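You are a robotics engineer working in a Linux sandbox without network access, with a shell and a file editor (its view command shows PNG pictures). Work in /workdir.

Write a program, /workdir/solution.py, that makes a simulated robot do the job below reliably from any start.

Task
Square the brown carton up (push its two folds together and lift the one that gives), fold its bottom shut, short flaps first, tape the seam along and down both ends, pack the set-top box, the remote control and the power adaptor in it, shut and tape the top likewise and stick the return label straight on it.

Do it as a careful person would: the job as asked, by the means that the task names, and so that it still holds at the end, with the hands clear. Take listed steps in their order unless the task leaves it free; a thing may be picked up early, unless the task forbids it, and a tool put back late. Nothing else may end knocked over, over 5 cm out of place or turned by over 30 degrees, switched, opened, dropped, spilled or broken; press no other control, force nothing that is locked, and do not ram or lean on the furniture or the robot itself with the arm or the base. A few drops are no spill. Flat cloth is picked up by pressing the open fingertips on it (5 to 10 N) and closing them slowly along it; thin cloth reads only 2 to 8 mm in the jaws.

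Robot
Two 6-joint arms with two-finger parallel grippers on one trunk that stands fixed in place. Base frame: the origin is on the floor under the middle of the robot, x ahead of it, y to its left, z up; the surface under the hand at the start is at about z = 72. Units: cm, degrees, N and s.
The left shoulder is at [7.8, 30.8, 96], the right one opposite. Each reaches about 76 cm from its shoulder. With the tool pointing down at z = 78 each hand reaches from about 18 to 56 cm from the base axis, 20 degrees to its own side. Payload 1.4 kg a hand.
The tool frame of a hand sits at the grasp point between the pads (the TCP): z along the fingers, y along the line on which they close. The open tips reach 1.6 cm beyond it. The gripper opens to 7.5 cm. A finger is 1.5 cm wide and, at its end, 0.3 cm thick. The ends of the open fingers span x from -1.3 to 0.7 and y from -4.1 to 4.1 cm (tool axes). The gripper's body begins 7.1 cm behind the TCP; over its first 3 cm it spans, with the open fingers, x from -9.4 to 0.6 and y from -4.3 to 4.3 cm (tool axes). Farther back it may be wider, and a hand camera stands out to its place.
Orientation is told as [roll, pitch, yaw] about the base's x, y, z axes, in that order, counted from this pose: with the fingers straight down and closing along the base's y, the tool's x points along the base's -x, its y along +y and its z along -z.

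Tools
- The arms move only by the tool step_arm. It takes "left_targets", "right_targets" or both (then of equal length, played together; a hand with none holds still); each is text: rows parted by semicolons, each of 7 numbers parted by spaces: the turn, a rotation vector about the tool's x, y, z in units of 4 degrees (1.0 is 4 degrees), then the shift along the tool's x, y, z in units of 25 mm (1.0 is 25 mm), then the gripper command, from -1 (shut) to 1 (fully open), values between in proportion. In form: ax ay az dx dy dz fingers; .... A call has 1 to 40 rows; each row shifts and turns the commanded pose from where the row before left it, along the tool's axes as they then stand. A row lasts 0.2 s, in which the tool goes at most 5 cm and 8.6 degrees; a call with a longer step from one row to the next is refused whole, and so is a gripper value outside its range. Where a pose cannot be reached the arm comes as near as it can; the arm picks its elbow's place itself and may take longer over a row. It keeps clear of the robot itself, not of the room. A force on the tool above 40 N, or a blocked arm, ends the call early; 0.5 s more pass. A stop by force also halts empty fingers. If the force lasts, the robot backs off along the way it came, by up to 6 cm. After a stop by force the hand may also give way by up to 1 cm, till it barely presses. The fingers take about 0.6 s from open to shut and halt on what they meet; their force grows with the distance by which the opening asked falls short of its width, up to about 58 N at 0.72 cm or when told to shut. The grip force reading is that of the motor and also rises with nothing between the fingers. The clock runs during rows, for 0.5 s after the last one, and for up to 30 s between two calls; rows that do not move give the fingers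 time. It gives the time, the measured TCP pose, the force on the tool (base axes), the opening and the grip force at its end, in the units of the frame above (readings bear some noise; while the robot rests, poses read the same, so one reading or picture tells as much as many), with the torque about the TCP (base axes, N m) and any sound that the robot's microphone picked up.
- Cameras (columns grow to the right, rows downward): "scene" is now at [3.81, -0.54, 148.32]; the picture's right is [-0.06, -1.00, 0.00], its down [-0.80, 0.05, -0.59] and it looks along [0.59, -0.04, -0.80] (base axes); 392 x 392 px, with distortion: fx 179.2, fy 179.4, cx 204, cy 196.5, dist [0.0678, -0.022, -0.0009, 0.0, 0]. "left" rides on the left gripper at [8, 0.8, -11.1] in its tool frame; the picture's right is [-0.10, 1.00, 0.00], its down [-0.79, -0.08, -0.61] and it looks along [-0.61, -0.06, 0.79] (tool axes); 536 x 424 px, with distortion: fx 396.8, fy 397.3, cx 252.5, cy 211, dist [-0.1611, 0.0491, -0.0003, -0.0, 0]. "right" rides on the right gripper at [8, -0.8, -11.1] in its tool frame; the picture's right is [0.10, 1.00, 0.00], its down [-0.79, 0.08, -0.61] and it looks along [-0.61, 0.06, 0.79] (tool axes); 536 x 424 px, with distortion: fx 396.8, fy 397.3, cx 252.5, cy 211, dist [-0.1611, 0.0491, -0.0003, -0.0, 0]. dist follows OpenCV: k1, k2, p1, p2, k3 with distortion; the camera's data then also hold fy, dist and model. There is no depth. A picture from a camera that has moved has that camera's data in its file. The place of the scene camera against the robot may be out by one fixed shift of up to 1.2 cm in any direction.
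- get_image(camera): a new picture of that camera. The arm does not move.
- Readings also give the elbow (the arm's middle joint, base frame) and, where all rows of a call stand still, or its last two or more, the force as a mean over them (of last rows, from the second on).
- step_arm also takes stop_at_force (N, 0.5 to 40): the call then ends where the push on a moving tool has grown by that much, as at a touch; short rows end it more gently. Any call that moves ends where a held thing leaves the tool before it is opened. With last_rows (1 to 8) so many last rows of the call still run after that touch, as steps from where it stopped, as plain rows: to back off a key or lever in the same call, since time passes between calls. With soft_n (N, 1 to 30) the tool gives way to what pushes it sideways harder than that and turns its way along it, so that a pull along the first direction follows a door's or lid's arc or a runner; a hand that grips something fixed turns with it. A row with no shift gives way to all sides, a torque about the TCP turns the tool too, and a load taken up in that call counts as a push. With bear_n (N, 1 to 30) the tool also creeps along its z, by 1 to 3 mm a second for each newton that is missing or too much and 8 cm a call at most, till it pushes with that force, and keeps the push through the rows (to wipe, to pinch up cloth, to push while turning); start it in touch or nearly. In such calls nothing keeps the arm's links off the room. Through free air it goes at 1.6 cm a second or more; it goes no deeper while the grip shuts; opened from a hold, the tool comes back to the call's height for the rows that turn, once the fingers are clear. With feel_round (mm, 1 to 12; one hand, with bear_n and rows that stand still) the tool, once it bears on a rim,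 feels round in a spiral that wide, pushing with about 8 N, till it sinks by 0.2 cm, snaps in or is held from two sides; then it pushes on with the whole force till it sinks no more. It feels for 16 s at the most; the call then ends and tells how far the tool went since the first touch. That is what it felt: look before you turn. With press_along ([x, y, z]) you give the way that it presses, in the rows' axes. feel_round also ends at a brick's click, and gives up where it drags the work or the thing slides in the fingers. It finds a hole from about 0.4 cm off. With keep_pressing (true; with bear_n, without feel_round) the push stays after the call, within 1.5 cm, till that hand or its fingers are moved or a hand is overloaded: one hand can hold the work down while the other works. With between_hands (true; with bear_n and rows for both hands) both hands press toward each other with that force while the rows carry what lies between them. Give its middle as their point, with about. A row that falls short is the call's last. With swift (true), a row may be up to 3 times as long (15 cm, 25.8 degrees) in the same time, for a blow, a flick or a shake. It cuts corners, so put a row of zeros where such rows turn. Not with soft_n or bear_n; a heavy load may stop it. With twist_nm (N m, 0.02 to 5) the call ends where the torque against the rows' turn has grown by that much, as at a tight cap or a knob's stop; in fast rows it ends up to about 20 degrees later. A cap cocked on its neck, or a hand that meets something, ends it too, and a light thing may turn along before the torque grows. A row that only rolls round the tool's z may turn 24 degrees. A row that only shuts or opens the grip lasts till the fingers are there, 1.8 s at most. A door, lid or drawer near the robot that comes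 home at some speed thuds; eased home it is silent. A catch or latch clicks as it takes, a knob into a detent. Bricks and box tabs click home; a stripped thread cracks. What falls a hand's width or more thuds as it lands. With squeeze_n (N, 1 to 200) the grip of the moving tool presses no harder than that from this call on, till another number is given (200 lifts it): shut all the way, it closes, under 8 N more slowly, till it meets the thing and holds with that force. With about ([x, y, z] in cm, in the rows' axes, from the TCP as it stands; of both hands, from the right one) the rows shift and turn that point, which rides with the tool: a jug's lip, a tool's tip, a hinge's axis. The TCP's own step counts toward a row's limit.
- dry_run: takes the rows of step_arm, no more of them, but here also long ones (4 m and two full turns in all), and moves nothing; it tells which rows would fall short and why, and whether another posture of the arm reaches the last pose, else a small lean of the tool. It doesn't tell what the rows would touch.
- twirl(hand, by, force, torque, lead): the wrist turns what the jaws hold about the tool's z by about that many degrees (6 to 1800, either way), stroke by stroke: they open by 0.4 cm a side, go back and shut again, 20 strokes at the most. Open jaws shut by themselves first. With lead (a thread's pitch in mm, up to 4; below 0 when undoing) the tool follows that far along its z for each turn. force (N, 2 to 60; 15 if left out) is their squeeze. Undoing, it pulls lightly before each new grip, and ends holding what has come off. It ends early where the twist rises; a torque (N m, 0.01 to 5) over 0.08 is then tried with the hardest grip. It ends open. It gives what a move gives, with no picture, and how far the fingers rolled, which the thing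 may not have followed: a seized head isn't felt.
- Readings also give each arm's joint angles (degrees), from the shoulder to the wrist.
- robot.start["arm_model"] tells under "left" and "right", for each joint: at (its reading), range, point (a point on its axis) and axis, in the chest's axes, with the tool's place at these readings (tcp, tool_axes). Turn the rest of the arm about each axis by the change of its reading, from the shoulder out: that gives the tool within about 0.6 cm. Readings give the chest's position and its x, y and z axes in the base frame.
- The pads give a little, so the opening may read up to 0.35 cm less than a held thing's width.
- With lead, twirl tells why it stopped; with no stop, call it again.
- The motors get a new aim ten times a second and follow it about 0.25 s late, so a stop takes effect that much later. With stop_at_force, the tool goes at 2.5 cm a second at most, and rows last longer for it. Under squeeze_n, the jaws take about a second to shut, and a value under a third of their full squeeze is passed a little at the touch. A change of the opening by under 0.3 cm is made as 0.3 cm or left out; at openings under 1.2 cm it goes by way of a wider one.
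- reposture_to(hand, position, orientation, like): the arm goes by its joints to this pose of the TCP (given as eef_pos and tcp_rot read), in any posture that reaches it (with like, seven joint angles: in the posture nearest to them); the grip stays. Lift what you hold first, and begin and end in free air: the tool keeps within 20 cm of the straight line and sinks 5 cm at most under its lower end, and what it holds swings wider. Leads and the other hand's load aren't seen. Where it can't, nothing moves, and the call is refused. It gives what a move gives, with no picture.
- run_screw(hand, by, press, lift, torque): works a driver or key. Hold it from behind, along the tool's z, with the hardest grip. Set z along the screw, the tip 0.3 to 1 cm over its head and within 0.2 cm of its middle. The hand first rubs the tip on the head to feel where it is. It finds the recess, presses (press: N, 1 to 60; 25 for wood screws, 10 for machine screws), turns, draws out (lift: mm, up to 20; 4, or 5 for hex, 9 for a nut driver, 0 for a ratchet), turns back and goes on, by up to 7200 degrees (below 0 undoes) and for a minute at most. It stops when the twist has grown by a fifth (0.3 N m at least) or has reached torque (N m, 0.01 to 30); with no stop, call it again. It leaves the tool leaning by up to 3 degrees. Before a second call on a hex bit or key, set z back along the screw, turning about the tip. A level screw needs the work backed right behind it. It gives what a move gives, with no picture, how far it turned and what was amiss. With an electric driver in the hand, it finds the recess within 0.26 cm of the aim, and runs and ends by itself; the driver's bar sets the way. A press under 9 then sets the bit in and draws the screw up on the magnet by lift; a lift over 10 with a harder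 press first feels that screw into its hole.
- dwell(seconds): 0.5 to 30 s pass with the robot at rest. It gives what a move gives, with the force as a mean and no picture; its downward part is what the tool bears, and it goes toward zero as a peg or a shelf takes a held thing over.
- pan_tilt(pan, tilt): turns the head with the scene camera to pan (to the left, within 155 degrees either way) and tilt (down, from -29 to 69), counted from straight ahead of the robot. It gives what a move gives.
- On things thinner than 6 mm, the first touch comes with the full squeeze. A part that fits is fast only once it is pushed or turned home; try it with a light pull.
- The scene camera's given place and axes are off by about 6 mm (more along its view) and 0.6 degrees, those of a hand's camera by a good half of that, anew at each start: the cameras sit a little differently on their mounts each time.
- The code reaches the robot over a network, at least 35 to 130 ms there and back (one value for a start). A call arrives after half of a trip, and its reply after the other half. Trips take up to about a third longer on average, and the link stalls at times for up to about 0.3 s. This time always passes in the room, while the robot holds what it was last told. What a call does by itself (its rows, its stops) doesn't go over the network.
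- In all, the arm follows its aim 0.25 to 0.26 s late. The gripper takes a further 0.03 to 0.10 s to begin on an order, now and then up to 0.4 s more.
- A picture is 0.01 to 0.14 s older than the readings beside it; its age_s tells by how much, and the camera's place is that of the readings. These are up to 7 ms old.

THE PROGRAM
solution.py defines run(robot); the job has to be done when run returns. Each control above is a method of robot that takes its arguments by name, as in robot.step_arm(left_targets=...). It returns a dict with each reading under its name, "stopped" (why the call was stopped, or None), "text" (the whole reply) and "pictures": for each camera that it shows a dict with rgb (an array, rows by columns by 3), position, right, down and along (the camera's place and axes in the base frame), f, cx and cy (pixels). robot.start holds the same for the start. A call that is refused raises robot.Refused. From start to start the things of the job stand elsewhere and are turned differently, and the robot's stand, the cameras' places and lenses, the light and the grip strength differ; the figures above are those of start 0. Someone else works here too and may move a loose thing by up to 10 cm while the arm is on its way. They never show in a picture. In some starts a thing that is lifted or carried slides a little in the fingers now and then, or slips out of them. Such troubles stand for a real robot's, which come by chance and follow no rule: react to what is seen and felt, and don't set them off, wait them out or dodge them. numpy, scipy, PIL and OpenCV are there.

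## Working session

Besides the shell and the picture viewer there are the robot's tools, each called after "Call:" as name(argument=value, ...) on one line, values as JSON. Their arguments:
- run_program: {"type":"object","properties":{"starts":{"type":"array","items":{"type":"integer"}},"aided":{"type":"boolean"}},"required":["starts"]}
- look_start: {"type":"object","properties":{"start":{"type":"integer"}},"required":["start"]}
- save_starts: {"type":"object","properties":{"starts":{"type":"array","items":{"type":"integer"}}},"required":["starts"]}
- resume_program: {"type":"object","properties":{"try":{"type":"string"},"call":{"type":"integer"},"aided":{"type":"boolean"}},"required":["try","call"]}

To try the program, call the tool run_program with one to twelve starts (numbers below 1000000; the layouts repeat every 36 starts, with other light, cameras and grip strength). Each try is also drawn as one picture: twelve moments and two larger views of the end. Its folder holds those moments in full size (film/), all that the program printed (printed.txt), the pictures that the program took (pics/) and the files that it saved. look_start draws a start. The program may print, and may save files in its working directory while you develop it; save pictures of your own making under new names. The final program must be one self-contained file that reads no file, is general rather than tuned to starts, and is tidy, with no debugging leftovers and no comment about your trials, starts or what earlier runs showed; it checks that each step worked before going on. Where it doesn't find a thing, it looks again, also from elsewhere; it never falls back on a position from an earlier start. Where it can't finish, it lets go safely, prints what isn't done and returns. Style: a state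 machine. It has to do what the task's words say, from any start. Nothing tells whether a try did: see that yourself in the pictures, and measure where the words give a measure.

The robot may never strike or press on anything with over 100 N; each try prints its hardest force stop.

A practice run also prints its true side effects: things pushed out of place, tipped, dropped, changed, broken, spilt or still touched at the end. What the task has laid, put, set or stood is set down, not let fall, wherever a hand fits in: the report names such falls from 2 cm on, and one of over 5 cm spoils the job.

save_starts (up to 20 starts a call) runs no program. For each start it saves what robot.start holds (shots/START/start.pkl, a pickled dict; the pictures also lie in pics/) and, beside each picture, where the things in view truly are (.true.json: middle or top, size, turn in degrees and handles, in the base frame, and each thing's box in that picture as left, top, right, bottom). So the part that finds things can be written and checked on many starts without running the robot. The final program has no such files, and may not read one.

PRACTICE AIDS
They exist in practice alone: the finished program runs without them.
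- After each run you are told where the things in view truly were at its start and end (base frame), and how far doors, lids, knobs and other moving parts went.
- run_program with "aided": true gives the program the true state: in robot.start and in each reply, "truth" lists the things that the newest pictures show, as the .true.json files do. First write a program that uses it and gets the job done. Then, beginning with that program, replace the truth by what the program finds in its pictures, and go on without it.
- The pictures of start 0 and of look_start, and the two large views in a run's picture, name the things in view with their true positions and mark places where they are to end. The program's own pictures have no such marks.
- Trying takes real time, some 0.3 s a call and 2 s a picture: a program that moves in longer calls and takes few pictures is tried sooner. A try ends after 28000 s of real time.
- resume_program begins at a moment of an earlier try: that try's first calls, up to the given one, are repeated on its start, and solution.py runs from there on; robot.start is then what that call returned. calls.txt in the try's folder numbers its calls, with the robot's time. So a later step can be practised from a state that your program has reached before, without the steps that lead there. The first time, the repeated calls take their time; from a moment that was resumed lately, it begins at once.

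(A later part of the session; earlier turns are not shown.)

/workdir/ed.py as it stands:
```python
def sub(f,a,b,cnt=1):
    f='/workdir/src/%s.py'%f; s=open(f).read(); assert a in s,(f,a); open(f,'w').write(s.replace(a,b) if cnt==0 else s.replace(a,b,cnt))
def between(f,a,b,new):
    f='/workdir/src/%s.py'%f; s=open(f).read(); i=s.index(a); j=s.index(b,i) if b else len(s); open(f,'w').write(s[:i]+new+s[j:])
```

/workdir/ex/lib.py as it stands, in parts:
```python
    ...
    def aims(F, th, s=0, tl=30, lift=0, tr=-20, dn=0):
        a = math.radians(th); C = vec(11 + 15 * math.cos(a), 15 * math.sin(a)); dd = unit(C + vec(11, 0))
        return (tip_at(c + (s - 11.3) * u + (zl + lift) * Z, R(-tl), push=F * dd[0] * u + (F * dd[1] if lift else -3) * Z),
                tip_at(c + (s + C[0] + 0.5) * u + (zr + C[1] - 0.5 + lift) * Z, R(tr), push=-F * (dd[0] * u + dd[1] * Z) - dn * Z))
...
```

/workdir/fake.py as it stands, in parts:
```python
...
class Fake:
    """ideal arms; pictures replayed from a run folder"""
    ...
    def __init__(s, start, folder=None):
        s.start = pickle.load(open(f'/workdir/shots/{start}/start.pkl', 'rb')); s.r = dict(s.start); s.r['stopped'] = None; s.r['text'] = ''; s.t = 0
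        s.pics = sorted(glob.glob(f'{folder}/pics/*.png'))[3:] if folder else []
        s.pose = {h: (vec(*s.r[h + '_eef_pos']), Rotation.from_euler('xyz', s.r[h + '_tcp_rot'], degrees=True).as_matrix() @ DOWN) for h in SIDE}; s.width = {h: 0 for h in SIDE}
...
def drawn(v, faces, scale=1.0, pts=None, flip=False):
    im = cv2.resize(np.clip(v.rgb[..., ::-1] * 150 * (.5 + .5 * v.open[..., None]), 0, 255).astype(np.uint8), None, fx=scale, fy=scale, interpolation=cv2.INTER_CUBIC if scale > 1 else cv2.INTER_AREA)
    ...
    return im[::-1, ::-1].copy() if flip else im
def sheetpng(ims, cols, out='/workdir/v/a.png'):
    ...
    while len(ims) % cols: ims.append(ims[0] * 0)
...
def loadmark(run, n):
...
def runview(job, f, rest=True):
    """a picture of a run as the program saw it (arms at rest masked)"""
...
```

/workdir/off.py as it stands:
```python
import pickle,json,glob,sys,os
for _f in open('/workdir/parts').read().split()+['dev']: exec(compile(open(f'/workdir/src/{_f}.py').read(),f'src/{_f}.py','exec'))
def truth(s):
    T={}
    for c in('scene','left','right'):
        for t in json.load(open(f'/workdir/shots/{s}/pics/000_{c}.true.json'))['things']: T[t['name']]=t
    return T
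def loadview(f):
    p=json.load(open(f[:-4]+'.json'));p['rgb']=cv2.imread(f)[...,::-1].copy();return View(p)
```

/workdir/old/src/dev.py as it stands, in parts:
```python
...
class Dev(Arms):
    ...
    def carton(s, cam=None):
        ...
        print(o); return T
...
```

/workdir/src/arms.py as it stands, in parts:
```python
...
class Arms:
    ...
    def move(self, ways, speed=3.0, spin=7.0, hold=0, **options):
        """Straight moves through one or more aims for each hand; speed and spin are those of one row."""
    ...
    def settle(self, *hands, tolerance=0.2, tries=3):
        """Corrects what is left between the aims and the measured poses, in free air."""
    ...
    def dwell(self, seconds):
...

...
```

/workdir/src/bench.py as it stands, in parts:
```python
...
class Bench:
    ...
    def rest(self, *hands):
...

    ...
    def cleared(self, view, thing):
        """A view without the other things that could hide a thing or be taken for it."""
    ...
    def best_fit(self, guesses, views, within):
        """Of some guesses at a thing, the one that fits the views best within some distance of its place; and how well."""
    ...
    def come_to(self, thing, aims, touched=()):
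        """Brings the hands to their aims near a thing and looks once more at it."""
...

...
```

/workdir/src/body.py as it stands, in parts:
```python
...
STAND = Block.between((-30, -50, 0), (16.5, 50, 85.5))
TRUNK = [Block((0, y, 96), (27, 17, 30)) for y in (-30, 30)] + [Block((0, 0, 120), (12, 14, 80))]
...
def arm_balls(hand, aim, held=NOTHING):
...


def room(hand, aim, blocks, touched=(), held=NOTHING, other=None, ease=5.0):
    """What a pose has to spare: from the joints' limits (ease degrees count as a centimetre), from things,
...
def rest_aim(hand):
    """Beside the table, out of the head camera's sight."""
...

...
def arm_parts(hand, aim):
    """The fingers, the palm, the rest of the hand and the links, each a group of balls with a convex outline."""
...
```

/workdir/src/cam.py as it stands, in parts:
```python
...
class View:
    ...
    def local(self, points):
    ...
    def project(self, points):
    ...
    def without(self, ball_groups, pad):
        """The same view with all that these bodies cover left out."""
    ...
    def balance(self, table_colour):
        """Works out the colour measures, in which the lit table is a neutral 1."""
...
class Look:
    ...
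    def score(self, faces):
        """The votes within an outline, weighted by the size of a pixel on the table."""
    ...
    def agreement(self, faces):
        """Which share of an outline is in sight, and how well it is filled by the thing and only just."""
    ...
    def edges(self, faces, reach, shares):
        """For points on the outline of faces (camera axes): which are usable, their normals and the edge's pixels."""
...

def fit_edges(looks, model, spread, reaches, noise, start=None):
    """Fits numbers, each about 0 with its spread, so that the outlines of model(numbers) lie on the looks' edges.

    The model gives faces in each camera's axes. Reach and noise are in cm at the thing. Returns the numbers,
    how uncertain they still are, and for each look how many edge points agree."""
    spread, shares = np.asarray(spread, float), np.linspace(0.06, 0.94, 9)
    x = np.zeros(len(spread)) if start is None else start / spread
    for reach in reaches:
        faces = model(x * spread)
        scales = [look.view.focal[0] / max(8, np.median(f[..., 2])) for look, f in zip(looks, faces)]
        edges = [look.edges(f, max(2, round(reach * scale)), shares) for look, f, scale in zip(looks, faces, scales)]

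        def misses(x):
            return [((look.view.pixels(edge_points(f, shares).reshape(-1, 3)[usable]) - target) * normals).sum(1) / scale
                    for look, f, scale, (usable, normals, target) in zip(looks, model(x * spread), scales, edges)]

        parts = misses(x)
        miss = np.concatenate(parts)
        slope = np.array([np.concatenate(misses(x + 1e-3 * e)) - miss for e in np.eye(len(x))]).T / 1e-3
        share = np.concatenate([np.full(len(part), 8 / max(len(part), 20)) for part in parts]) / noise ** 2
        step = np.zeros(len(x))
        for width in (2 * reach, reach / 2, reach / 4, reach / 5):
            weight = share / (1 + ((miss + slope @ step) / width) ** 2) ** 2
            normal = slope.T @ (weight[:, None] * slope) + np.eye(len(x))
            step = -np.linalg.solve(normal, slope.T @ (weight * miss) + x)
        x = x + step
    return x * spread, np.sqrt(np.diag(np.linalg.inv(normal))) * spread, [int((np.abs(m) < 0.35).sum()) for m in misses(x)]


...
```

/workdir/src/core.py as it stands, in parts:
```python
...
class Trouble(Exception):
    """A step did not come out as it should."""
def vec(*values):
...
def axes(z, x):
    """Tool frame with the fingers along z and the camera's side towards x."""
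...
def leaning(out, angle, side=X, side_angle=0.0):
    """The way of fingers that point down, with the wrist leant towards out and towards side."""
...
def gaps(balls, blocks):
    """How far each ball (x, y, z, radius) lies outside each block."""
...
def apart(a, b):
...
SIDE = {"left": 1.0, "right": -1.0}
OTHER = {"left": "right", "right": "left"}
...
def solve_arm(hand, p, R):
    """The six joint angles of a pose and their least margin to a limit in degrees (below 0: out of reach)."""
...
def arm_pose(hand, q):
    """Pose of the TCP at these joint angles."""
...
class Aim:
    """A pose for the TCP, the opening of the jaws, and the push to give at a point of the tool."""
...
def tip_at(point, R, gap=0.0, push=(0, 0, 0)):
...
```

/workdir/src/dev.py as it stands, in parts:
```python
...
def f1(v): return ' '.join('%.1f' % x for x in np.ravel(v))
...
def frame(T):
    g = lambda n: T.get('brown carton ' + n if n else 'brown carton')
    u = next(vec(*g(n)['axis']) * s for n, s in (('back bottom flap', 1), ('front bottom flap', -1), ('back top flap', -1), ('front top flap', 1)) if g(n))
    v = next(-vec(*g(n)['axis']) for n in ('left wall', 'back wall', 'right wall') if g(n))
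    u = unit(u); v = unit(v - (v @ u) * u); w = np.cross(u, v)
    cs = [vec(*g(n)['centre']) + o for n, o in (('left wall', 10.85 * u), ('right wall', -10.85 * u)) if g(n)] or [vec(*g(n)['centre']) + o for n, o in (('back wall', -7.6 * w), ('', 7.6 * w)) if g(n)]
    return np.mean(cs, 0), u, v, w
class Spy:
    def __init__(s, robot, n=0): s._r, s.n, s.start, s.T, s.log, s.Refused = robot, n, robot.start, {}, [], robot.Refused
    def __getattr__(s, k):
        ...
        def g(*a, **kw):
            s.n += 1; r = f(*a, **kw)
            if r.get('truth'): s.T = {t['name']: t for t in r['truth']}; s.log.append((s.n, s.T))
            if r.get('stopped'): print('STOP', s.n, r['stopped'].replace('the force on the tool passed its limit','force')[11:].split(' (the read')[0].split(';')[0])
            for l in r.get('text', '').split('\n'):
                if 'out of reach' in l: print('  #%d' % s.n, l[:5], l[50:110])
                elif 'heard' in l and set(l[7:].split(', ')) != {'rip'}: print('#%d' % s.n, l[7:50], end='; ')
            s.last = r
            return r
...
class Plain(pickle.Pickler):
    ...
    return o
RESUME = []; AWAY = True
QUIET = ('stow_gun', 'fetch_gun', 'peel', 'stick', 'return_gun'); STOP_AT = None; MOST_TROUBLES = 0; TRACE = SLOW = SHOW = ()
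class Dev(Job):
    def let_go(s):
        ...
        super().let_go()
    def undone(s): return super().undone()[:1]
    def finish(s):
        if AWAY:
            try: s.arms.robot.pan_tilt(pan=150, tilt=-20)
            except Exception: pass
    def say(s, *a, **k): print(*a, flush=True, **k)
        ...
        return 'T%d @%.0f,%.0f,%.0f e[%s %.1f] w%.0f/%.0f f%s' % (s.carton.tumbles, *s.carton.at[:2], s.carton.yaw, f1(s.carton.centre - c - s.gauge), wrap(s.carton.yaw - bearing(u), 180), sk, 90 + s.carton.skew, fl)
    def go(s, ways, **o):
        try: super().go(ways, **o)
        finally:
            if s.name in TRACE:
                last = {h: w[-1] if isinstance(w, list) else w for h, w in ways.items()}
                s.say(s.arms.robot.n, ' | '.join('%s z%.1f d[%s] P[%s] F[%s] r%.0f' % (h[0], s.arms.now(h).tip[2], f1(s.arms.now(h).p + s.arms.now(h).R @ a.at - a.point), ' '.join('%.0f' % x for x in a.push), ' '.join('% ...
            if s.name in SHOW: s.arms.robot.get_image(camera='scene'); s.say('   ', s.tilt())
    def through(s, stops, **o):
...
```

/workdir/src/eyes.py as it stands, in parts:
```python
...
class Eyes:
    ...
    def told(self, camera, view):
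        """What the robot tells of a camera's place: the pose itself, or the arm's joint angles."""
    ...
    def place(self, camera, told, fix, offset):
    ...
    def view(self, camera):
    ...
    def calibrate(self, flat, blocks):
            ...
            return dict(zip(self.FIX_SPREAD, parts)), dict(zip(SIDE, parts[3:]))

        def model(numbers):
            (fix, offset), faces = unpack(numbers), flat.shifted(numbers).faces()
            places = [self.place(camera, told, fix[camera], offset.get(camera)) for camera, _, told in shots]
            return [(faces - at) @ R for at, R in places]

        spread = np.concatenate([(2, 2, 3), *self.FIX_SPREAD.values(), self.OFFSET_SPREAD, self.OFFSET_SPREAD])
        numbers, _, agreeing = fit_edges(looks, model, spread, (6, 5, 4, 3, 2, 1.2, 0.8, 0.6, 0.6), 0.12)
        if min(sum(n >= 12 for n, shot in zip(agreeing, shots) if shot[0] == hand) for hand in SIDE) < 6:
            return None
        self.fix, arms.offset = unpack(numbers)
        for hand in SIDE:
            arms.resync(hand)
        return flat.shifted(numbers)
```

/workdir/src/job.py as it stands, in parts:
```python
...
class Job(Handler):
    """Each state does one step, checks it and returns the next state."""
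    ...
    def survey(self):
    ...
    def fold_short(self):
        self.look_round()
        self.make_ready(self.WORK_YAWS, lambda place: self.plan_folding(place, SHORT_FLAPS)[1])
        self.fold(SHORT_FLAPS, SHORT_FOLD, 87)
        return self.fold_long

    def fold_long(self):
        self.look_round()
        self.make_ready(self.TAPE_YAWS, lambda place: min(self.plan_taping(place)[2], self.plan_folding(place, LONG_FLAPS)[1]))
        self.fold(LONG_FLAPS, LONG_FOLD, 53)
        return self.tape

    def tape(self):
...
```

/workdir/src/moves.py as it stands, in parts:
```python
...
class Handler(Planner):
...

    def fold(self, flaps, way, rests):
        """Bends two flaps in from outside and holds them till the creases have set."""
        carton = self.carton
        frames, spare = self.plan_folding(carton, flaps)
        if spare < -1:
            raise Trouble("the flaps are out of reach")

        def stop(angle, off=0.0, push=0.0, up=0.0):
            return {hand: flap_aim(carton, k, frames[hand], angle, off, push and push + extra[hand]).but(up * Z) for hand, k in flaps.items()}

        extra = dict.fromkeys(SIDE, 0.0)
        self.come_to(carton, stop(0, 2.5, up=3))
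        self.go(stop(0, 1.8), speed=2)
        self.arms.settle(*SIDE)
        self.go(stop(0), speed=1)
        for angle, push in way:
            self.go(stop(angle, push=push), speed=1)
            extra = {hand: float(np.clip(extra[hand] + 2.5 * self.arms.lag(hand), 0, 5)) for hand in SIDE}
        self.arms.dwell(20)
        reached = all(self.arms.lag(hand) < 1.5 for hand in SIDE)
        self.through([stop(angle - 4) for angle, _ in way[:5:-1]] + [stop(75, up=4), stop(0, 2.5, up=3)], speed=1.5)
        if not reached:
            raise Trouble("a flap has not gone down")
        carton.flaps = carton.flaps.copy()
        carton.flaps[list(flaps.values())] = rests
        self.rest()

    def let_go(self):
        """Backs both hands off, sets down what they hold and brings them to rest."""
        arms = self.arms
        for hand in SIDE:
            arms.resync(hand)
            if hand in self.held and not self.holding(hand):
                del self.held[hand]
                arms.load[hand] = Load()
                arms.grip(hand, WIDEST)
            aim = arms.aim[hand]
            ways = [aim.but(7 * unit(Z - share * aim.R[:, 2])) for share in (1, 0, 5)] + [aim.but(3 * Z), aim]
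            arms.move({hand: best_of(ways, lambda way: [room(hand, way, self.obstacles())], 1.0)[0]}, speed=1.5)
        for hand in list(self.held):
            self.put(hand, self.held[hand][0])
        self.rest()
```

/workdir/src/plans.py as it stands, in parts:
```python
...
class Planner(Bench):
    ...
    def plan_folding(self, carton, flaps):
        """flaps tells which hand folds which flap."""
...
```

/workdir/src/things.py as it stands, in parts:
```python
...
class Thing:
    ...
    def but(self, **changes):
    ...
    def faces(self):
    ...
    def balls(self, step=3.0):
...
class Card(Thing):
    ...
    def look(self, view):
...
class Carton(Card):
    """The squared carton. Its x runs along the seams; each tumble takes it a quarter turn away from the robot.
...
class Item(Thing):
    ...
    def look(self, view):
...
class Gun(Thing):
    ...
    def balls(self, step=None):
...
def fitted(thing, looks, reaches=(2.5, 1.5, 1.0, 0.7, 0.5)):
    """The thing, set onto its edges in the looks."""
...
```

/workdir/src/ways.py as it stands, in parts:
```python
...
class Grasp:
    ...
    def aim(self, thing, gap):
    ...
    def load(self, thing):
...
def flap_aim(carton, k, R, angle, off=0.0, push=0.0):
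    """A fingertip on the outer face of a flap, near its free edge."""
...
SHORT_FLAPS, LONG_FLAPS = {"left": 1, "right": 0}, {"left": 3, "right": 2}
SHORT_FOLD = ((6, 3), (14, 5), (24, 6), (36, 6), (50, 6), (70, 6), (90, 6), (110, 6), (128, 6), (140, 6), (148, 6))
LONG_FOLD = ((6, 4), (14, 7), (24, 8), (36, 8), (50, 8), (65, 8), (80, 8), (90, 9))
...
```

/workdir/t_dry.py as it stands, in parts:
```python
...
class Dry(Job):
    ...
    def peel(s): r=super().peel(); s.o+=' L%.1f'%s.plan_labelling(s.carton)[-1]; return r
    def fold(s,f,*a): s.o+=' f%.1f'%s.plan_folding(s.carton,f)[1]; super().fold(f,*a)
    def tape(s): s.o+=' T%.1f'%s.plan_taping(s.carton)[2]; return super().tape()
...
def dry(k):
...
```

Call:
resume_program(try="101_start0", call=101, aided=true)

```text
start 0: the program ran to its end; ended at 205 s after 33 calls; force stops 0; side effects: none; picture: runs/106_start0/film.png
truly, at the start (base frame, cm): brown carton middle [39.0, -19.2, 72.2], turned -83.0 degrees; set-top box middle [38.2, 1.4, 73.4], turned -180.0 degrees; brown carton inside top [34.8, -19.7, 79.8], turned -83.0 degrees; remote control middle [46.2, 11.0, 73.0], turned 36.0 degrees; power adaptor middle [52.3, -1.2, 73.5], turned 46.0 degrees; return label middle [67.7, 4.7, 79.5], turned -96.0 degrees; brown carton left bottom flap middle [30.4, -16.7, 72.8], turned to 0.0 degrees (shut 90.0, open 0.0); brown carton left wall middle [38.6, -15.8, 72.8], turned to 2.0 degrees (shut 90.0, open 0.0); brown carton front bottom flap middle [30.4, -20.2, 72.2], turned to 0.0 degrees (shut 90.0, open 0.0); brown carton left top flap middle [46.8, -14.8, 72.8], turned to 0.0 degrees (shut 90.0, open 0.0); brown carton back bottom flap middle [32.1, -35.1, 73.1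], turned to 0.0 degrees (shut 90.0, open 0.0); brown carton front top flap middle [47.6, -18.3, 72.2], turned to 0.0 degrees (shut 90.0, open 0.0); brown carton back wall middle [40.7, -34.1, 73.1], turned to 178.0 degrees (shut 90.0, open 0.0); brown carton back top flap middle [49.3, -33.2, 73.1], turned to 0.0 degrees (shut 90.0, open 0.0); blue tape gun middle [52.7, -55.8, 74.9], turned 0.0 degrees
truly, at the end (base frame, cm): brown carton middle [32.7, -18.9, 84.4], turned -86.0 degrees; power adaptor middle [52.3, -1.2, 73.5], turned 46.0 degrees; brown carton right top flap middle [41.1, -30.7, 76.2], turned to -0.0 degrees (shut 90.0, open 0.0); brown carton back bottom flap middle [48.0, -20.3, 93.0], turned to 0.0 degrees (shut 90.0, open 0.0); brown carton front top flap middle [32.8, -18.8, 75.8], turned to 1.4 degrees (shut 90.0, open 0.0); brown carton back wall middle [48.0, -20.3, 84.4], turned to 100.0 degrees (shut 90.0, open 0.0); blue tape gun middle [59.0, -63.7, 74.9], turned 1.0 degrees; brown carton left bottom flap middle [39.6, -8.4, 92.6], turned to 0.0 degrees (shut 90.0, open 0.0)
truly, parts that move: brown carton left bottom flap turns from 90 (shut) to 0 (open) degrees: 0 at the start, 0 to 0 on the way, 0 at the end; brown carton left wall turns from 90 (shut) to 0 (open) degrees: 2 at the start, 2 to 135 on the way, 80 at the end; brown carton front bottom flap turns from 90 (shut) to 0 (open) degrees: 0 at the start, 0 to 0.2 on the way, 0.2 at the end; brown carton left top flap turns from 90 (shut) to 0 (open) degrees: 0 at the start, 0 to 0 on the way, -0 at the end; brown carton back bottom flap turns from 90 (shut) to 0 (open) degrees: 0 at the start, 0 to 0 on the way, 0 at the end; brown carton front top flap turns from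 90 (shut) to 0 (open) degrees: 0 at the start, 0 to 2.4 on the way, 1.4 at the end; brown carton back wall turns from 90 (shut) to 0 (open) degrees: 178 at the start, 45 to 178 on the way, 100 at the end; brown carton back top flap turns from 90 (shut) to 0 (open) degrees: 0 at the start, 0 to 0 on the way, 0 at the end
108 l z80.0 d[0.1 0.2 0.2] P[-0 -0 -0] F[-4 2 2] r0 | r z80.1 d[0.1 -0.0 0.3] P[0 0 0] F[0 -2 2] r1
111 l z79.6 d[0.2 0.3 -0.2] P[-0 -0 -0] F[-2 4 2] r0 | r z80.0 d[0.1 -0.6 0.2] P[0 0 0] F[2 -3 -2] r1
    c[43.6 -24.8 79.9] v[1.0 0.0 0.0] 92/93 f-0,0,0,0
113 l z79.7 d[0.2 0.2 -0.1] P[-0 -4 -0] F[-3 7 1] r0 | r z79.9 d[-0.1 -0.3 0.1] P[0 4 0] F[1 -5 -5] r1
    c[43.6 -24.7 79.9] v[1.0 0.0 0.0] 89/93 f-0,0,0,0
115 l z82.6 d[-0.2 0.4 -0.9] P[-0 -4 -0] F[-2 5 -4] r1 | r z83.4 d[-0.0 -0.2 -0.1] P[0 4 0] F[0 -4 -4] r0
    c[40.2 -23.9 83.2] v[1.0 0.0 -0.2] 85/93 f-0,0,0,0
117 l z85.8 d[-0.1 0.4 -0.7] P[-0 -4 -0] F[-3 4 -2] r1 | r z86.5 d[-0.1 -0.2 -0.1] P[0 4 0] F[-0 -5 -3] r0
    c[37.0 -22.9 86.6] v[0.9 0.0 -0.4] 85/93 f-0,0,0,0
119 l z87.7 d[0.0 0.2 -0.3] P[-0 -4 -0] F[-9 8 -1] r1 | r z87.8 d[-0.1 -0.3 -0.1] P[0 4 0] F[-4 -2 -2] r1
    c[33.6 -21.9 88.2] v[0.8 0.0 -0.6] 85/93 f-0,0,0,0
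121 l z87.2 d[0.3 0.1 -0.0] P[-0 -4 -0] F[-3 4 -0] r0 | r z86.9 d[0.1 -0.5 -0.2] P[0 4 0] F[-6 -3 -1] r2
    c[30.7 -20.9 87.5] v[0.6 0.0 -0.8] 85/93 f-0,0,0,0
123 l z86.0 d[0.1 0.2 -0.0] P[-0 -4 -0] F[-10 7 1] r0 | r z86.0 d[0.1 -0.3 -0.1] P[0 4 0] F[-6 -1 2] r1
    c[34.7 -21.0 86.6] v[0.4 0.0 -0.9] 83/93 f-0,0,0,0
125 l z84.5 d[-0.1 0.2 -0.1] P[-0 -4 -0] F[-11 8 -0] r0 | r z84.2 d[0.1 -0.2 -0.4] P[0 4 0] F[-6 -2 -1] r1
    c[38.8 -21.2 85.0] v[-0.0 0.0 -1.0] 80/93 f-0,0,0,0
127 l z84.6 d[0.2 0.5 -0.0] P[-0 -0 -0] F[-0 -0 -0] r0 | r z84.4 d[0.1 -0.3 -0.2] P[0 0 0] F[0 -1 -0] r1
    c[38.4 -21.1 84.4] v[-0.0 0.0 -1.0] 80/93 f0,-0,0,0
129 l z84.3 d[-0.1 0.2 -0.3] P[-0 -0 -0] F[6 -3 -2] r1 | r z84.5 d[0.0 -0.2 -0.1] P[0 0 0] F[-6 4 -1] r1
    c[38.4 -21.1 84.4] v[-0.0 0.0 -1.0] 80/93 f0,-0,0,0
131 l z86.1 d[-0.0 0.2 -0.5] P[-0 -0 -0] F[-2 0 -2] r1 | r z86.3 d[-0.1 -0.2 -0.3] P[0 0 0] F[0 1 -2] r1
    c[38.4 -21.1 84.4] v[-0.0 0.0 -1.0] 80/93 f0,-0,0,0
101 tumble: T0 @39,-21,85 e[0.6 0.5 -4.6 -9.0] w80/93 f0,-0,0,0
Not done: shut and tape its bottom
```

```bash
cd /workdir && ls runs/101_start0/pics/*.png | xargs -n1 basename | tail -22 | tr '\n' ' '; ls runs/101_start0/mark* | xargs -n1 basename | tr '\n' ' '; cat > /tmp/t.py <<'E'
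from fake import *
R='101_start0'; fs=sorted(glob.glob(f'runs/{R}/pics/*.png'))
j0=loadmark(R,152); j1=loadmark(R,162); j2=loadmark(R,173)
for j in (j0,j1,j2): c=j.carton; print(c.at,c.yaw,c.skew)
k=[i for i,f in enumerate(fs) if 'left' in f and int(f.split('/')[-1][:3])>165][0]
ims=[]
for f in fs[k-2:k+2]:
    v=runview(j0,f); print(f)
    if 'scene' in f:
        p=(v.project(j0.carton.centre)*3).astype(int); ims.append(np.hstack([drawn(v,j.carton.faces(),3)[p[1]-170:p[1]+170,p[0]-170:p[0]+170] for j in (j0,)]))
    else: ims.append(drawn(v,j0.carton.faces(),.8,flip=True))
for f in fs[k-2:k+2]:
    v=runview(j0,f)
    if 'scene' in f:
        p=(v.project(j0.carton.centre)*3).astype(int); ims.append(np.hstack([drawn(v,j.carton.faces(),3)[p[1]-170:p[1]+170,p[0]-170:p[0]+170] for j in (j1,)]))
    else: ims.append(drawn(v,j1.carton.faces(),.8,flip=True))
sheetpng(ims,4)
E
python - < /tmp/t.py
```

```text
161_scene.png 162_right.png 176_scene.png 180_scene.png 181_left.png 182_right.png 186_scene.png 191_scene.png 192_left.png 193_right.png 197_scene.png 202_scene.png 203_left.png 204_right.png 223_scene.png 226_scene.png 227_left.png 228_right.png 235_scene.png 238_scene.png 239_left.png 240_right.png mark_0.pkl mark_101.pkl mark_115.pkl mark_127.pkl mark_128.pkl mark_152.pkl mark_162.pkl mark_173.pkl mark_198.pkl mark_225.pkl mark_40.pkl mark_62.pkl mark_73.pkl mark_75.pkl [ 38.88 -20.64   0.  ] 91.18566155848973 -10.543661620417769
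[ 40.75 -21.53   0.  ] 86.35489057320281 -6.604258432290055
[ 40.92 -21.64   0.  ] 84.61981673576662 -5.9498264467364095
runs/101_start0/pics/176_scene.png
runs/101_start0/pics/180_scene.png
runs/101_start0/pics/181_left.png
runs/101_start0/pics/182_right.png
```

View /workdir/v/a.png

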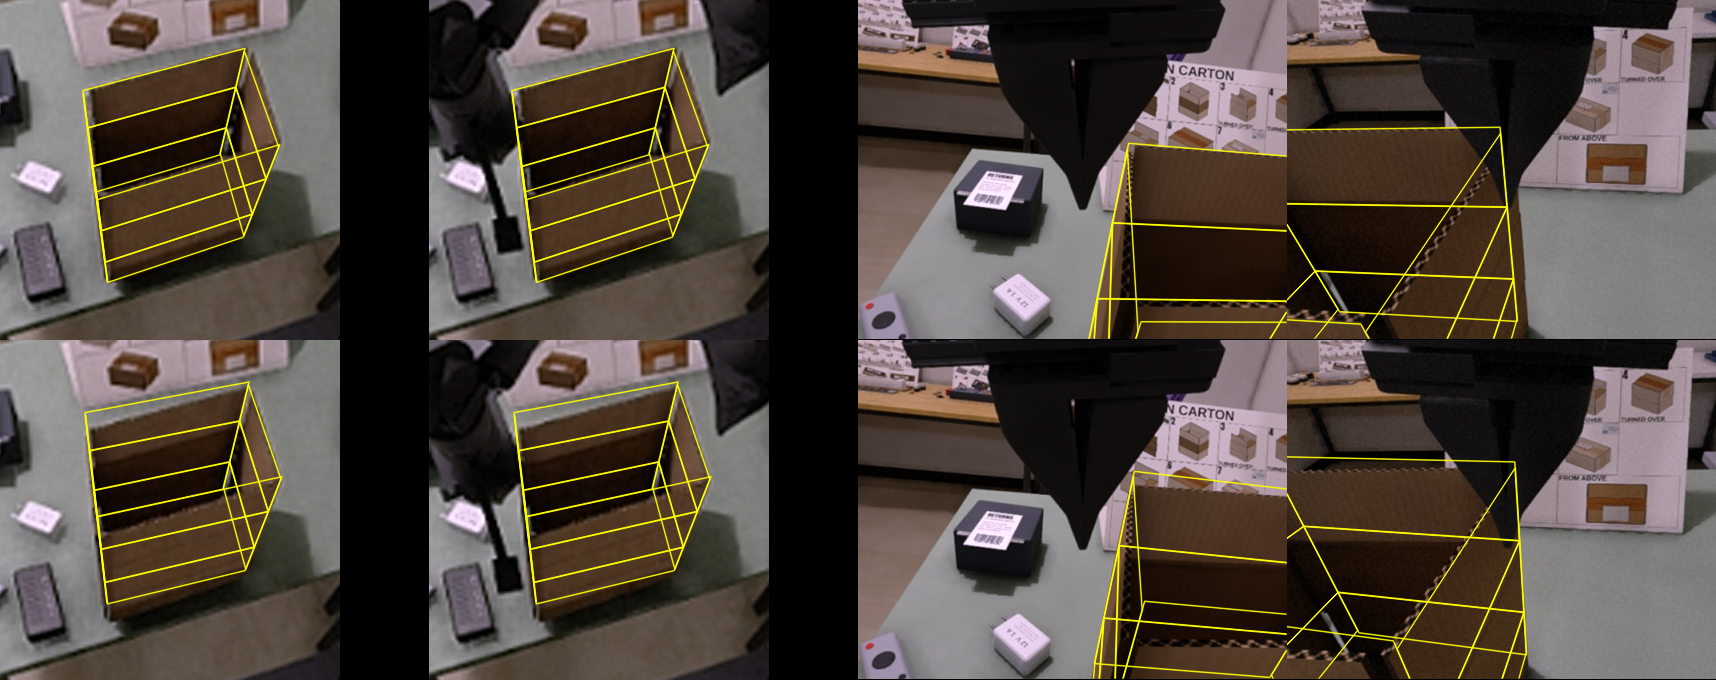

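```bash
cd /workdir && cat >> fake.py <<'E'
def closeviews(job, fs, gap=0.0):
    """pictures taken together, the arms masked where their own cameras say they are"""
    E=job.eyes; cams=[f.split('_')[-1][:-4] for f in fs]; vs=[loadview(f) for f in fs]; aims={h:rest_aim(h) for h in SIDE}
    for c,v in zip(cams,vs):
        if c!='scene': aims[c]=Aim(*arm_pose(c,E.told(c,v)+job.arms.offset[c]),gap)
    out=[]
    for c,v in zip(cams,vs):
        v.at,v.R=E.place(c,E.told(c,v),E.fix[c],job.arms.offset.get(c))
        for h in SIDE:
            parts=arm_parts(h,aims[h]); v=v.without(parts[:3],.35) if h==c else v.without(parts,.9)
        v.balance(E.colour[c]); out.append(v)
    return out
E
cat > /tmp/t.py <<'E'
from fake import *
R='101_start0'; j=loadmark(R,152); c=j.carton
vs=closeviews(j,[f'runs/{R}/pics/{n}.png' for n in ('180_scene','181_left','182_right')])
vs=[j.cleared(v,c) for v in vs]; looks=[c.look(v) for v in vs]
def show(t): print(f1(t.at[:2]),'%.1f %.1f'%(t.yaw,t.skew),[round(l.score(t.faces())) for l in looks],np.array([l.agreement(t.faces()) for l in looks]).ravel())
show(c)
for r in ((2.5,),(2.5,1.5),(2.5,1.5,1,.7,.5),(1,.7,.5)): show(fitted(c,looks,r))
for l in looks: show(fitted(c,[l]))
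show(j.best_fit([c],vs,14)[0])
ims=[]
for l in looks:
    s=1.0 if l is looks[0] else .8; im=cv2.cvtColor((l.likeness*(100+155*l.view.open)).astype(np.uint8),cv2.COLOR_GRAY2BGR)
    u,n,t=l.edges(l.view.local(c.faces()),max(2,round(2.5*l.view.focal[0]/max(8,np.median(l.view.local(c.faces())[...,2])))),np.linspace(.06,.94,9))
    for p in t: cv2.circle(im,tuple(np.round(p).astype(int)),1 if l is looks[0] else 3,(0,0,255),-1)
    if l is looks[0]: p=l.view.project(c.centre).astype(int); im=cv2.resize(im[p[1]-60:p[1]+60,p[0]-60:p[0]+60],None,fx=3,fy=3,interpolation=cv2.INTER_NEAREST)
    else: im=cv2.resize(im[::-1,::-1],None,fx=.8,fy=.8)
    ims.append(im)
sheetpng(ims,3)
E
python - < /tmp/t.py
```

```text
38.9 -20.6 91.2 -10.5 [525, 367, 487] [0.9  0.92 0.99 0.96 0.92 0.92]
40.3 -21.3 84.8 -6.9 [489, 366, 500] [0.9  0.87 0.98 0.96 0.9  0.94]
40.7 -21.4 83.1 -5.3 [475, 366, 496] [0.9  0.85 0.98 0.96 0.89 0.93]
40.9 -21.5 83.0 -4.9 [467, 365, 493] [0.9  0.84 0.98 0.96 0.89 0.93]
40.8 -21.5 85.5 -6.0 [469, 365, 499] [0.91 0.84 0.98 0.96 0.89 0.94]
39.0 -21.3 91.6 -14.5 [525, 353, 505] [0.93 0.92 1.   0.93 0.9  0.95]
38.7 -20.7 91.4 -11.1 [526, 370, 486] [0.91 0.93 0.99 0.98 0.92 0.92]
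39.2 -21.3 90.2 -13.5 [521, 355, 506] [0.92 0.92 1.   0.93 0.89 0.96]
40.7 -21.6 87.5 -7.1 [472, 365, 504] [0.91 0.84 0.98 0.96 0.89 0.95]
```

View /workdir/v/a.png

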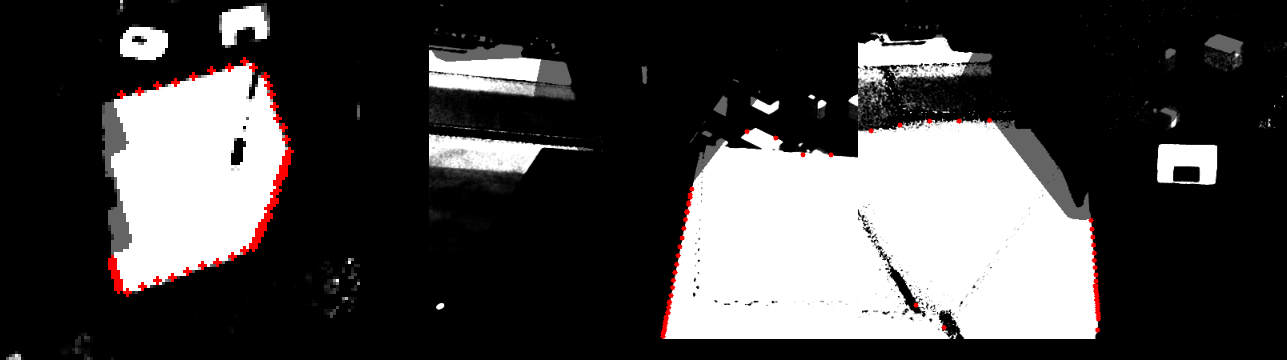

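```bash
cd /workdir && df -h . | tail -1; grep -n "LENGTH\|WIDTH" src/*.py | grep -v "^src/dev" | cut -c1-170
```

```text
/dev/vda        252G  2.8G   79G   4% /
src/moves.py:128:        if abs(norm(arms.now("left").tip - arms.now("right").tip) - Carton.LENGTH) > 1.6:
src/plans.py:56:                slab = Block(level(way[k].point, TABLE + 12.5), (Carton.LENGTH, 40, 25), turn(Z, way[k].yaw))
src/plans.py:72:            wall = Block(hinge - 6.2 * Z - out, (2, carton.WIDTH if k < 2 else carton.LENGTH, 10), turn(Z, bearing(out)))
src/things.py:93:    LENGTH, WIDTH, DEPTH, SHORT_FLAP, LONG_FLAP = 22.1, 15.6, 9.6, 7.1, 7.6
src/things.py:120:        half, faces = vec(self.LENGTH, self.WIDTH, self.DEPTH) / 2, []
src/things.py:154:        return Block(self.centre, (self.LENGTH, self.WIDTH, self.DEPTH), self.R)
src/things.py:159:        return self.rim + out * (self.LENGTH if k < 2 else self.WIDTH) / 2, out, self.SHORT_FLAP if k < 2 else self.LONG_FLAP
src/ways.py:74:    return tip_at(stage.point + (Carton.LENGTH / 2 + 0.15 + off) * out, R, push=-push * out)
src/ways.py:98:    return Block(hinge + R @ (-1 if inward else 0.7, 0, length / 2), (2, carton.WIDTH if k < 2 else carton.LENGTH, length), R)
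src/ways.py:179:        size = (0.3, carton.WIDTH if k < 2 else carton.LENGTH, length + carton.DEPTH)
```

```bash
cd /workdir && cat > /tmp/e.py <<'E'
from ed import *
sub('things',"= 22.1, 15.6, 9.6, 7.1, 7.6","= 22.6, 15.8, 9.6, 7.1, 7.6")
sub('things',"return self.rim + out * (self.LENGTH if k < 2 else self.WIDTH) / 2, out,","return self.rim + out * ((self.LENGTH if k < 2 else self.WIDTH) / 2 - 0.2), out,")
sub('ways',"(Carton.LENGTH / 2 + 0.15 + off)","(Carton.LENGTH / 2 + off)")
sub('cam',"""        parts = misses(x)
        miss = np.concatenate(parts)
""","""        miss = np.concatenate(misses(x))
""")
sub('cam',"""        share = np.concatenate([np.full(len(part), 8 / max(len(part), 20)) for part in parts]) / noise ** 2
""","""        alike = np.concatenate([np.exp(-cdist(normals, normals, "sqeuclidean") / 0.1).sum(1) for _, normals, _ in edges])
        share = 2 / np.maximum(alike, 5) / noise ** 2
""")
sub('cam',"weight = share / (1 + ((miss + slope @ step) / width) ** 2) ** 2","weight = share / (1 + ((miss + slope @ step) / max(width, 2 * noise)) ** 2) ** 2")
sub('cam',"""Reach and noise are in cm at the thing. Returns the numbers,
    how uncertain they still are, and for each look how many edge points agree.\"\"\"""","""Reach and noise are in cm at the thing. Edge points of a look that
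    face the same way share their weight. Returns the numbers and, for each look, how many edge points agree.\"\"\"""")
sub('cam',"return x * spread, np.sqrt(np.diag(np.linalg.inv(normal))) * spread, [int","return x * spread, [int")
sub('cam',"def fit_edges(looks, model, spread, reaches, noise, start=None):","def fit_edges(looks, model, spread, reaches, noise):")
sub('cam',"x = np.zeros(len(spread)) if start is None else start / spread","x = np.zeros(len(spread))")
sub('eyes',"numbers, _, agreeing = fit_edges","numbers, agreeing = fit_edges")
sub('dev',"('left wall', 10.85 * u), ('right wall', -10.85 * u)","('left wall', 11.15 * u), ('right wall', -11.15 * u)")
sub('dev',"(('back wall', -7.6 * w), ('', 7.6 * w))","(('back wall', -7.7 * w), ('', 7.7 * w))")
sub('dev',"""            if r.get('truth'): s.T""","""            if k == 'get_image': s.shots = getattr(s, 'shots', []) + [(kw['camera'], {t['name']: t for t in r.get('truth') or []})]
            if r.get('truth'): s.T""")
sub('dev',"""    def undone(s):""","""    def views(s, *hands):
        vs = super().views(*hands)
        for k, v in enumerate(vs): v.shot = len(s.arms.robot.shots) - len(vs) + k
        return vs
    def best_fit(s, guesses, views, within):
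        r = super().best_fit(guesses, views, within)
        if all(hasattr(v, 'shot') for v in views):
            T = {}
            for v in views: T.update(s.arms.robot.shots[v.shot][1])
            rec = dict(n=s.arms.robot.n, state=s.name, guesses=guesses, within=within, found=r[0], quality=r[1], T=T, gauge=s.gauge, table=s.table,
                       views=[(v.shot, v.at, v.R, np.packbits(v.open), s.eyes.colour[s.arms.robot.shots[v.shot][0]]) for v in views])
            b = io.BytesIO(); Plain(b).dump(rec); SPOTS.append(zlib.compress(b.getvalue()))
        return r
    def undone(s):""")
sub('dev',"""    def finish(s):
""","""    def finish(s):
        pickle.dump((len(getattr(s.arms.robot, 'shots', [])), SPOTS), open('spots.pkl', 'wb'))
""")
sub('dev',"RESUME = []; AWAY = True","RESUME = []; AWAY = True; SPOTS = []")
sub('dev',"def __init__(s, robot, n=0): s._r,","def __init__(s, robot, n=0): s.shots = []; s._r,")
E
python - < /tmp/e.py; python - < /tmp/t.py; cat > /tmp/c.py <<'E'
from fake import *
import sys
for run,st in (('101_start0',0),('101_start1',1),('101_start4',4)):
    old=loadmark(run,40)
    F=Fake(st,f'runs/{run}'); j=Job(F); t0=time.time(); j.survey()
    for h in SIDE: print(h,j.arms.offset[h]-old.arms.offset[h])
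    # tip disagreement at a work pose
    for h in SIDE:
        a=tip_at(vec(44,-15+12*SIDE[h],80),axes(leaning(SIDE[h]*Y,30),X)); q=solve_arm(h,a.p,a.R)[0]
        print(h,arm_pose(h,q+j.arms.offset[h]-old.arms.offset[h])[0]-a.p-(j.carton.at-old.carton.at),end=' ')
    print(j.carton.yaw-old.carton.yaw, time.time()-t0)
E
python - < /tmp/c.py
```

```text
38.9 -20.6 91.2 -10.5 [516, 362, 491] [0.9  0.91 0.98 0.95 0.91 0.93]
39.0 -21.1 91.7 -13.2 [515, 367, 505] [0.91 0.91 0.99 0.97 0.9  0.95]
39.1 -21.1 92.1 -13.3 [513, 366, 507] [0.91 0.91 0.99 0.96 0.89 0.96]
39.1 -21.1 92.3 -13.7 [514, 366, 507] [0.91 0.91 0.99 0.96 0.89 0.96]
39.0 -21.1 91.5 -13.4 [514, 365, 506] [0.91 0.91 0.99 0.96 0.89 0.95]
39.0 -21.2 92.4 -14.9 [515, 360, 504] [0.92 0.91 1.   0.95 0.89 0.95]
38.6 -20.9 91.9 -11.9 [514, 370, 493] [0.91 0.91 0.99 0.98 0.91 0.93]
39.9 -21.4 92.3 -11.3 [488, 367, 508] [0.91 0.87 0.99 0.97 0.89 0.96]
39.1 -21.1 92.3 -13.7 [514, 366, 507] [0.91 0.91 0.99 0.96 0.89 0.96]
left [-0.16  0.04 -0.27  0.22  0.01  0.07]
right [ 0.06  0.4  -0.24 -0.28 -0.03 -0.05]
left [-0.06  0.15  0.07] right [-0.05  0.11 -0.14] 0.21408999688800634 6.2181556224823
left [-0.06  0.08 -0.13  0.12  0.01 -0.12]
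right [-0.06 -0.07  0.01  0.04  0.06 -0.32]
left [ 0.01  0.02 -0.01] right [-0.04 -0.03  0.04] 0.0890057707964047 6.279780626296997
left [-0.07 -0.38  0.67 -0.35 -0.01 -0.13]
right [ 0.14  0.14 -0.07 -0.09  0.05 -0.06]
left [-0.16  0.07  0.02] right [-0.01 -0.   -0.06] 0.12457409560038002 6.435361385345459
```

```bash
cd /workdir && cat > /tmp/e.py <<'E'
from ed import *
between('moves','    def fold(self, flaps, way, rests):','    def let_go(self):','''    def fold(self, flaps, way, rests):
        """Bends two flaps in from outside and holds them till the creases have set; tells how far both went."""
        arms, carton = self.arms, self.carton
        frames, spare = self.plan_folding(carton, flaps)
        if spare < -1:
            raise Trouble("the flaps are out of reach")

        def stop(angle, off=0.0, push=0.0, up=0.0):
            return {hand: flap_aim(carton, k, frames[hand], angle, off, push and push + extra[hand]).but(up * Z) for hand, k in flaps.items()}

        extra, passed = dict.fromkeys(SIDE, 0.0), [0]
        self.come_to(carton, stop(0, 2.5, up=3))
        self.go(stop(0, 1.8), speed=2)
        arms.settle(*SIDE)
        self.go(stop(0), speed=1)
        for angle, push in way:
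            if not arms.move(stop(angle, push=push), speed=1) or any(arms.lag(hand) > 1.8 and extra[hand] > 4 for hand in SIDE):
                break
            passed.append(angle)
            extra = {hand: float(np.clip(extra[hand] + 2.5 * arms.lag(hand), 0, 5)) for hand in SIDE}
        else:
            arms.dwell(20)
            if max(map(arms.lag, SIDE)) > 1.5:
                passed.pop()
        back = [stop(angle - 4) for angle in passed[::-1] if angle >= 75] or [stop(passed[-1], 0.5)]
        self.through(back + [stop(min(75, passed[-1]), up=4), stop(0, 2.5, up=3)], speed=1.5)
        carton.flaps = carton.flaps.copy()
        carton.flaps[list(flaps.values())] = np.clip(0.68 * (passed[-1] - 13), carton.flaps[list(flaps.values())], 88)
        self.rest()
        return passed[-1]

''')
sub('moves',"def fold(self, flaps, way, rests):","def fold(self, flaps, way):")
sub('job','''        self.fold(SHORT_FLAPS, SHORT_FOLD, 87)
        return self.fold_long
''','''        return self.fold_long if self.fold(SHORT_FLAPS, SHORT_FOLD) == SHORT_FOLD[-1][0] else self.fold_short
''')
sub('job','''    def fold_long(self):
''','''    def fold_long(self):
        """A long flap that will not start down is barred by a short one, which then has to be bent farther."""
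''')
sub('job','''        self.fold(LONG_FLAPS, LONG_FOLD, 53)
        return self.tape
''','''        angle = self.fold(LONG_FLAPS, LONG_FOLD)
        return self.tape if angle == LONG_FOLD[-1][0] else self.fold_long if self.carton.flaps[2] > 20 else self.fold_short
''')
sub('dev',"""    def go(s, ways, **o):
""","""    def fold(s, flaps, way):
        lag = s.arms.lag; seen = []
        s.arms.lag = lambda h: (seen.append(lag(h)), seen[-1])[1]
        try: r = super().fold(flaps, way)
        finally: del s.arms.lag
        s.say('lag%.1f>%d' % (max(seen), r), end=' '); return r
    def go(s, ways, **o):
""")
E
python - < /tmp/e.py; sed -i 's/super().fold(f,\*a)/return super().fold(f,*a)/' t_dry.py; (python t_dry.py 8 22 12 > /tmp/a.txt &  python t_dry.py 28 13 26 > /tmp/b.txt; wait); cat /tmp/a.txt /tmp/b.txt
```

```text
8  R30/2.5| drag8||| t39,-23,95/0.5|| R30/1.7| f0.3| s41,-23,124/1.2 f1.0| T0.9 R15/1.5| s45,-23,95/1.2 t45,-21,95/1.4| t39,-23,105/0.9|| R0/2.5 P0.6| L0/1.1>35,2 R0/2.5 P0.7| L26/1.1>38,2 R0/2.5 P0.6|| f0.7 TROUBLE fold_short no free way for the left arm 48s 516s
22  R38/2.5| drag18||| t39,-25,85/0.9|| R38/1.7| f0.3 !l-3| s41,-27,124/0.5 f0.9| T1.2 R15/1.6 TROUBLE tape no free way for the right arm 45s 312s
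12  R38/2.5| drag9||| t45,-13,85/0.7|| R30/0.4| f0.7| s45,-15,130/1.2 f1.1| T1.6 R15/1.3 !l-1| t49,-15,95/1.2| t45,-15,95/1.3|| L40/0.7>41,6 R0/2.4 P0.6| L25/1.0>41,4 R14/2.0 P0.3| L25/2.5>41,6 R14/1.3 P0.5|| f0.9| s45,-15,130/1.2 f1.0| T1.5 R15/1.3| TROUBLE peel the left hand finds no place to look from 12s 705s
28  R38/2.5||| t39,-21,85/1.0|| R38/1.3| f0.7 !l-3| s43,-17,130/1.2 f1.1| T1.2 R15/1.4 TROUBLE tape no free way for the right arm 7s 283s
13  R20/2.5| drag19||| t41,-15,95/1.0|| R20/2.5| f0.9| s43,-17,124/1.3 f1.0| T1.0 R15/1.6 !l-2 TROUBLE tape no free way for the right arm 9s 304s
26  R38/2.4| drag10||| t49,-11,85/0.6|| R38/1.8| f0.7| s49,-15,130/1.2 f0.9| T1.8 R15/1.4| t53,-9,95/1.2| t49,-13,95/1.3|| drag4 drag4 drag4 drag4 TROUBLE pack the set-top box cannot be taken 109s 390s
```

```bash
cd /workdir && cat > /tmp/t.py <<'E'
import t_dry
from t_dry import *
for k in (28,13,22,8):
    b=dry(k); goals,blocks=b.dbg; A=b.arms
    for hand,goal in goals.items():
        held,other=A.load[hand].balls,A.balls(OTHER[hand]); start=A.aim[hand]
        sp=lambda aim: room(hand,aim,blocks,held=held,other=other,ease=1.5)
        print(hand,'start',solve_arm(hand,start.p,start.R)[0].round(),round(sp(start),1),start.p,'goal',solve_arm(hand,goal.p,goal.R)[0].round(),round(sp(goal.but(gap=0)),1),goal.p, 'carton',b.carton.at,b.carton.yaw,b.carton.flaps)
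        for a in (start,goal):
            whole=arm_balls(hand,a.but(gap=0),held); print('   ',gaps(whole,[STAND,*TRUNK,*blocks]).min(1).round(1),round(apart(whole,other),1))
E
python - < /tmp/t.py | grep -v "^[0-9]"
```

```text
right start [ 70. -20. 123.   3. 126. -21.] 1.0 [ 29.     0.15 111.73] goal [-57.  65.  46.  64.  76. 109.] 2.5 [ 42.61 -70.94  81.6 ] carton [ 43. -17.   0.] 130 [88.   88.   52.36 52.36]
    [16.1 -6.8 19.3  4.4 19.6 57.6 30.1  1.3 23.8 17.  22.1 19.8] 5.3
    [11.8 -1.  59.  31.3  6.7  5.4  7.4 27.1 48.1 47.3 57.6 50.9] 42.7
right start [ 69. -13. 117.   3. 132. -19.] 1.0 [ 30.87   1.52 111.73] goal [-58.  40.  93.  43.  76. 108.] 2.5 [ 36.61 -62.94  81.6 ] carton [ 43. -17.   0.] 124 [88.   88.   52.36 52.36]
    [17.3 -6.3 18.2  3.9 19.6 48.7 22.6  1.3 18.5 19.5 23.7 18.2] 7.0
    [13.7 -3.8 56.2 28.2  6.7  3.8  8.9 21.9 51.3 50.6 61.2 52.3] 43.1
right start [ 64. -36. 131.  11. 127. -21.] 1.0 [ 28.87  -8.49 111.73] goal [-61.  66.  43.  66.  75. 105.] 2.5 [ 39.61 -72.94  81.6 ] carton [ 41. -27.   0.] 124 [88.   88.   52.36 52.36]
    [15.5 -7.5 26.3  6.1 19.6 55.3 29.4  1.3 24.9 17.6 24.2 19.1] 4.8
    [11.6 -0.4 59.6 31.8  6.7  3.8 10.1 20.8 53.3 41.3 51.3 46.2] 36.0
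left start [-48.   8.  98.  72.  90.  -0.] 2.5 [24.28 50.3  96.99] goal [ 58.  36.  72.  56. 110.  72.] -0.3 [33.13 -9.66 91.68] carton [ 39. -23.   0.] 105 [0. 0. 0. 0.]
    [ 12.2  50.2  -6.1  21.8  23.4 111.3  67.6  50.4 104.   97.5 104.4  56.9] 48.7
    [11.6 10.  -4.5  8.1 17.9 65.3 26.9  2.6 56.3 49.6 55.9 22.1] 1.2
right start [ 21.  15.  97.  68.  90. -84.] 2.2 [ 38.82 -22.32  93.65] goal [-15.  15. 102.  49.  76. -28.] 2.3 [ 40.67 -37.35  91.76] carton [ 39. -23.   0.] 105 [0. 0. 0. 0.]
    [19.  -6.5 40.3 17.3 20.  49.6 22.6  2.5 42.6 36.4 41.  24.8] 48.7
    [17.4 -6.4 48.7 20.7 18.  36.9 17.9  2.6 30.4 23.6 29.4 34.7] 55.9
```

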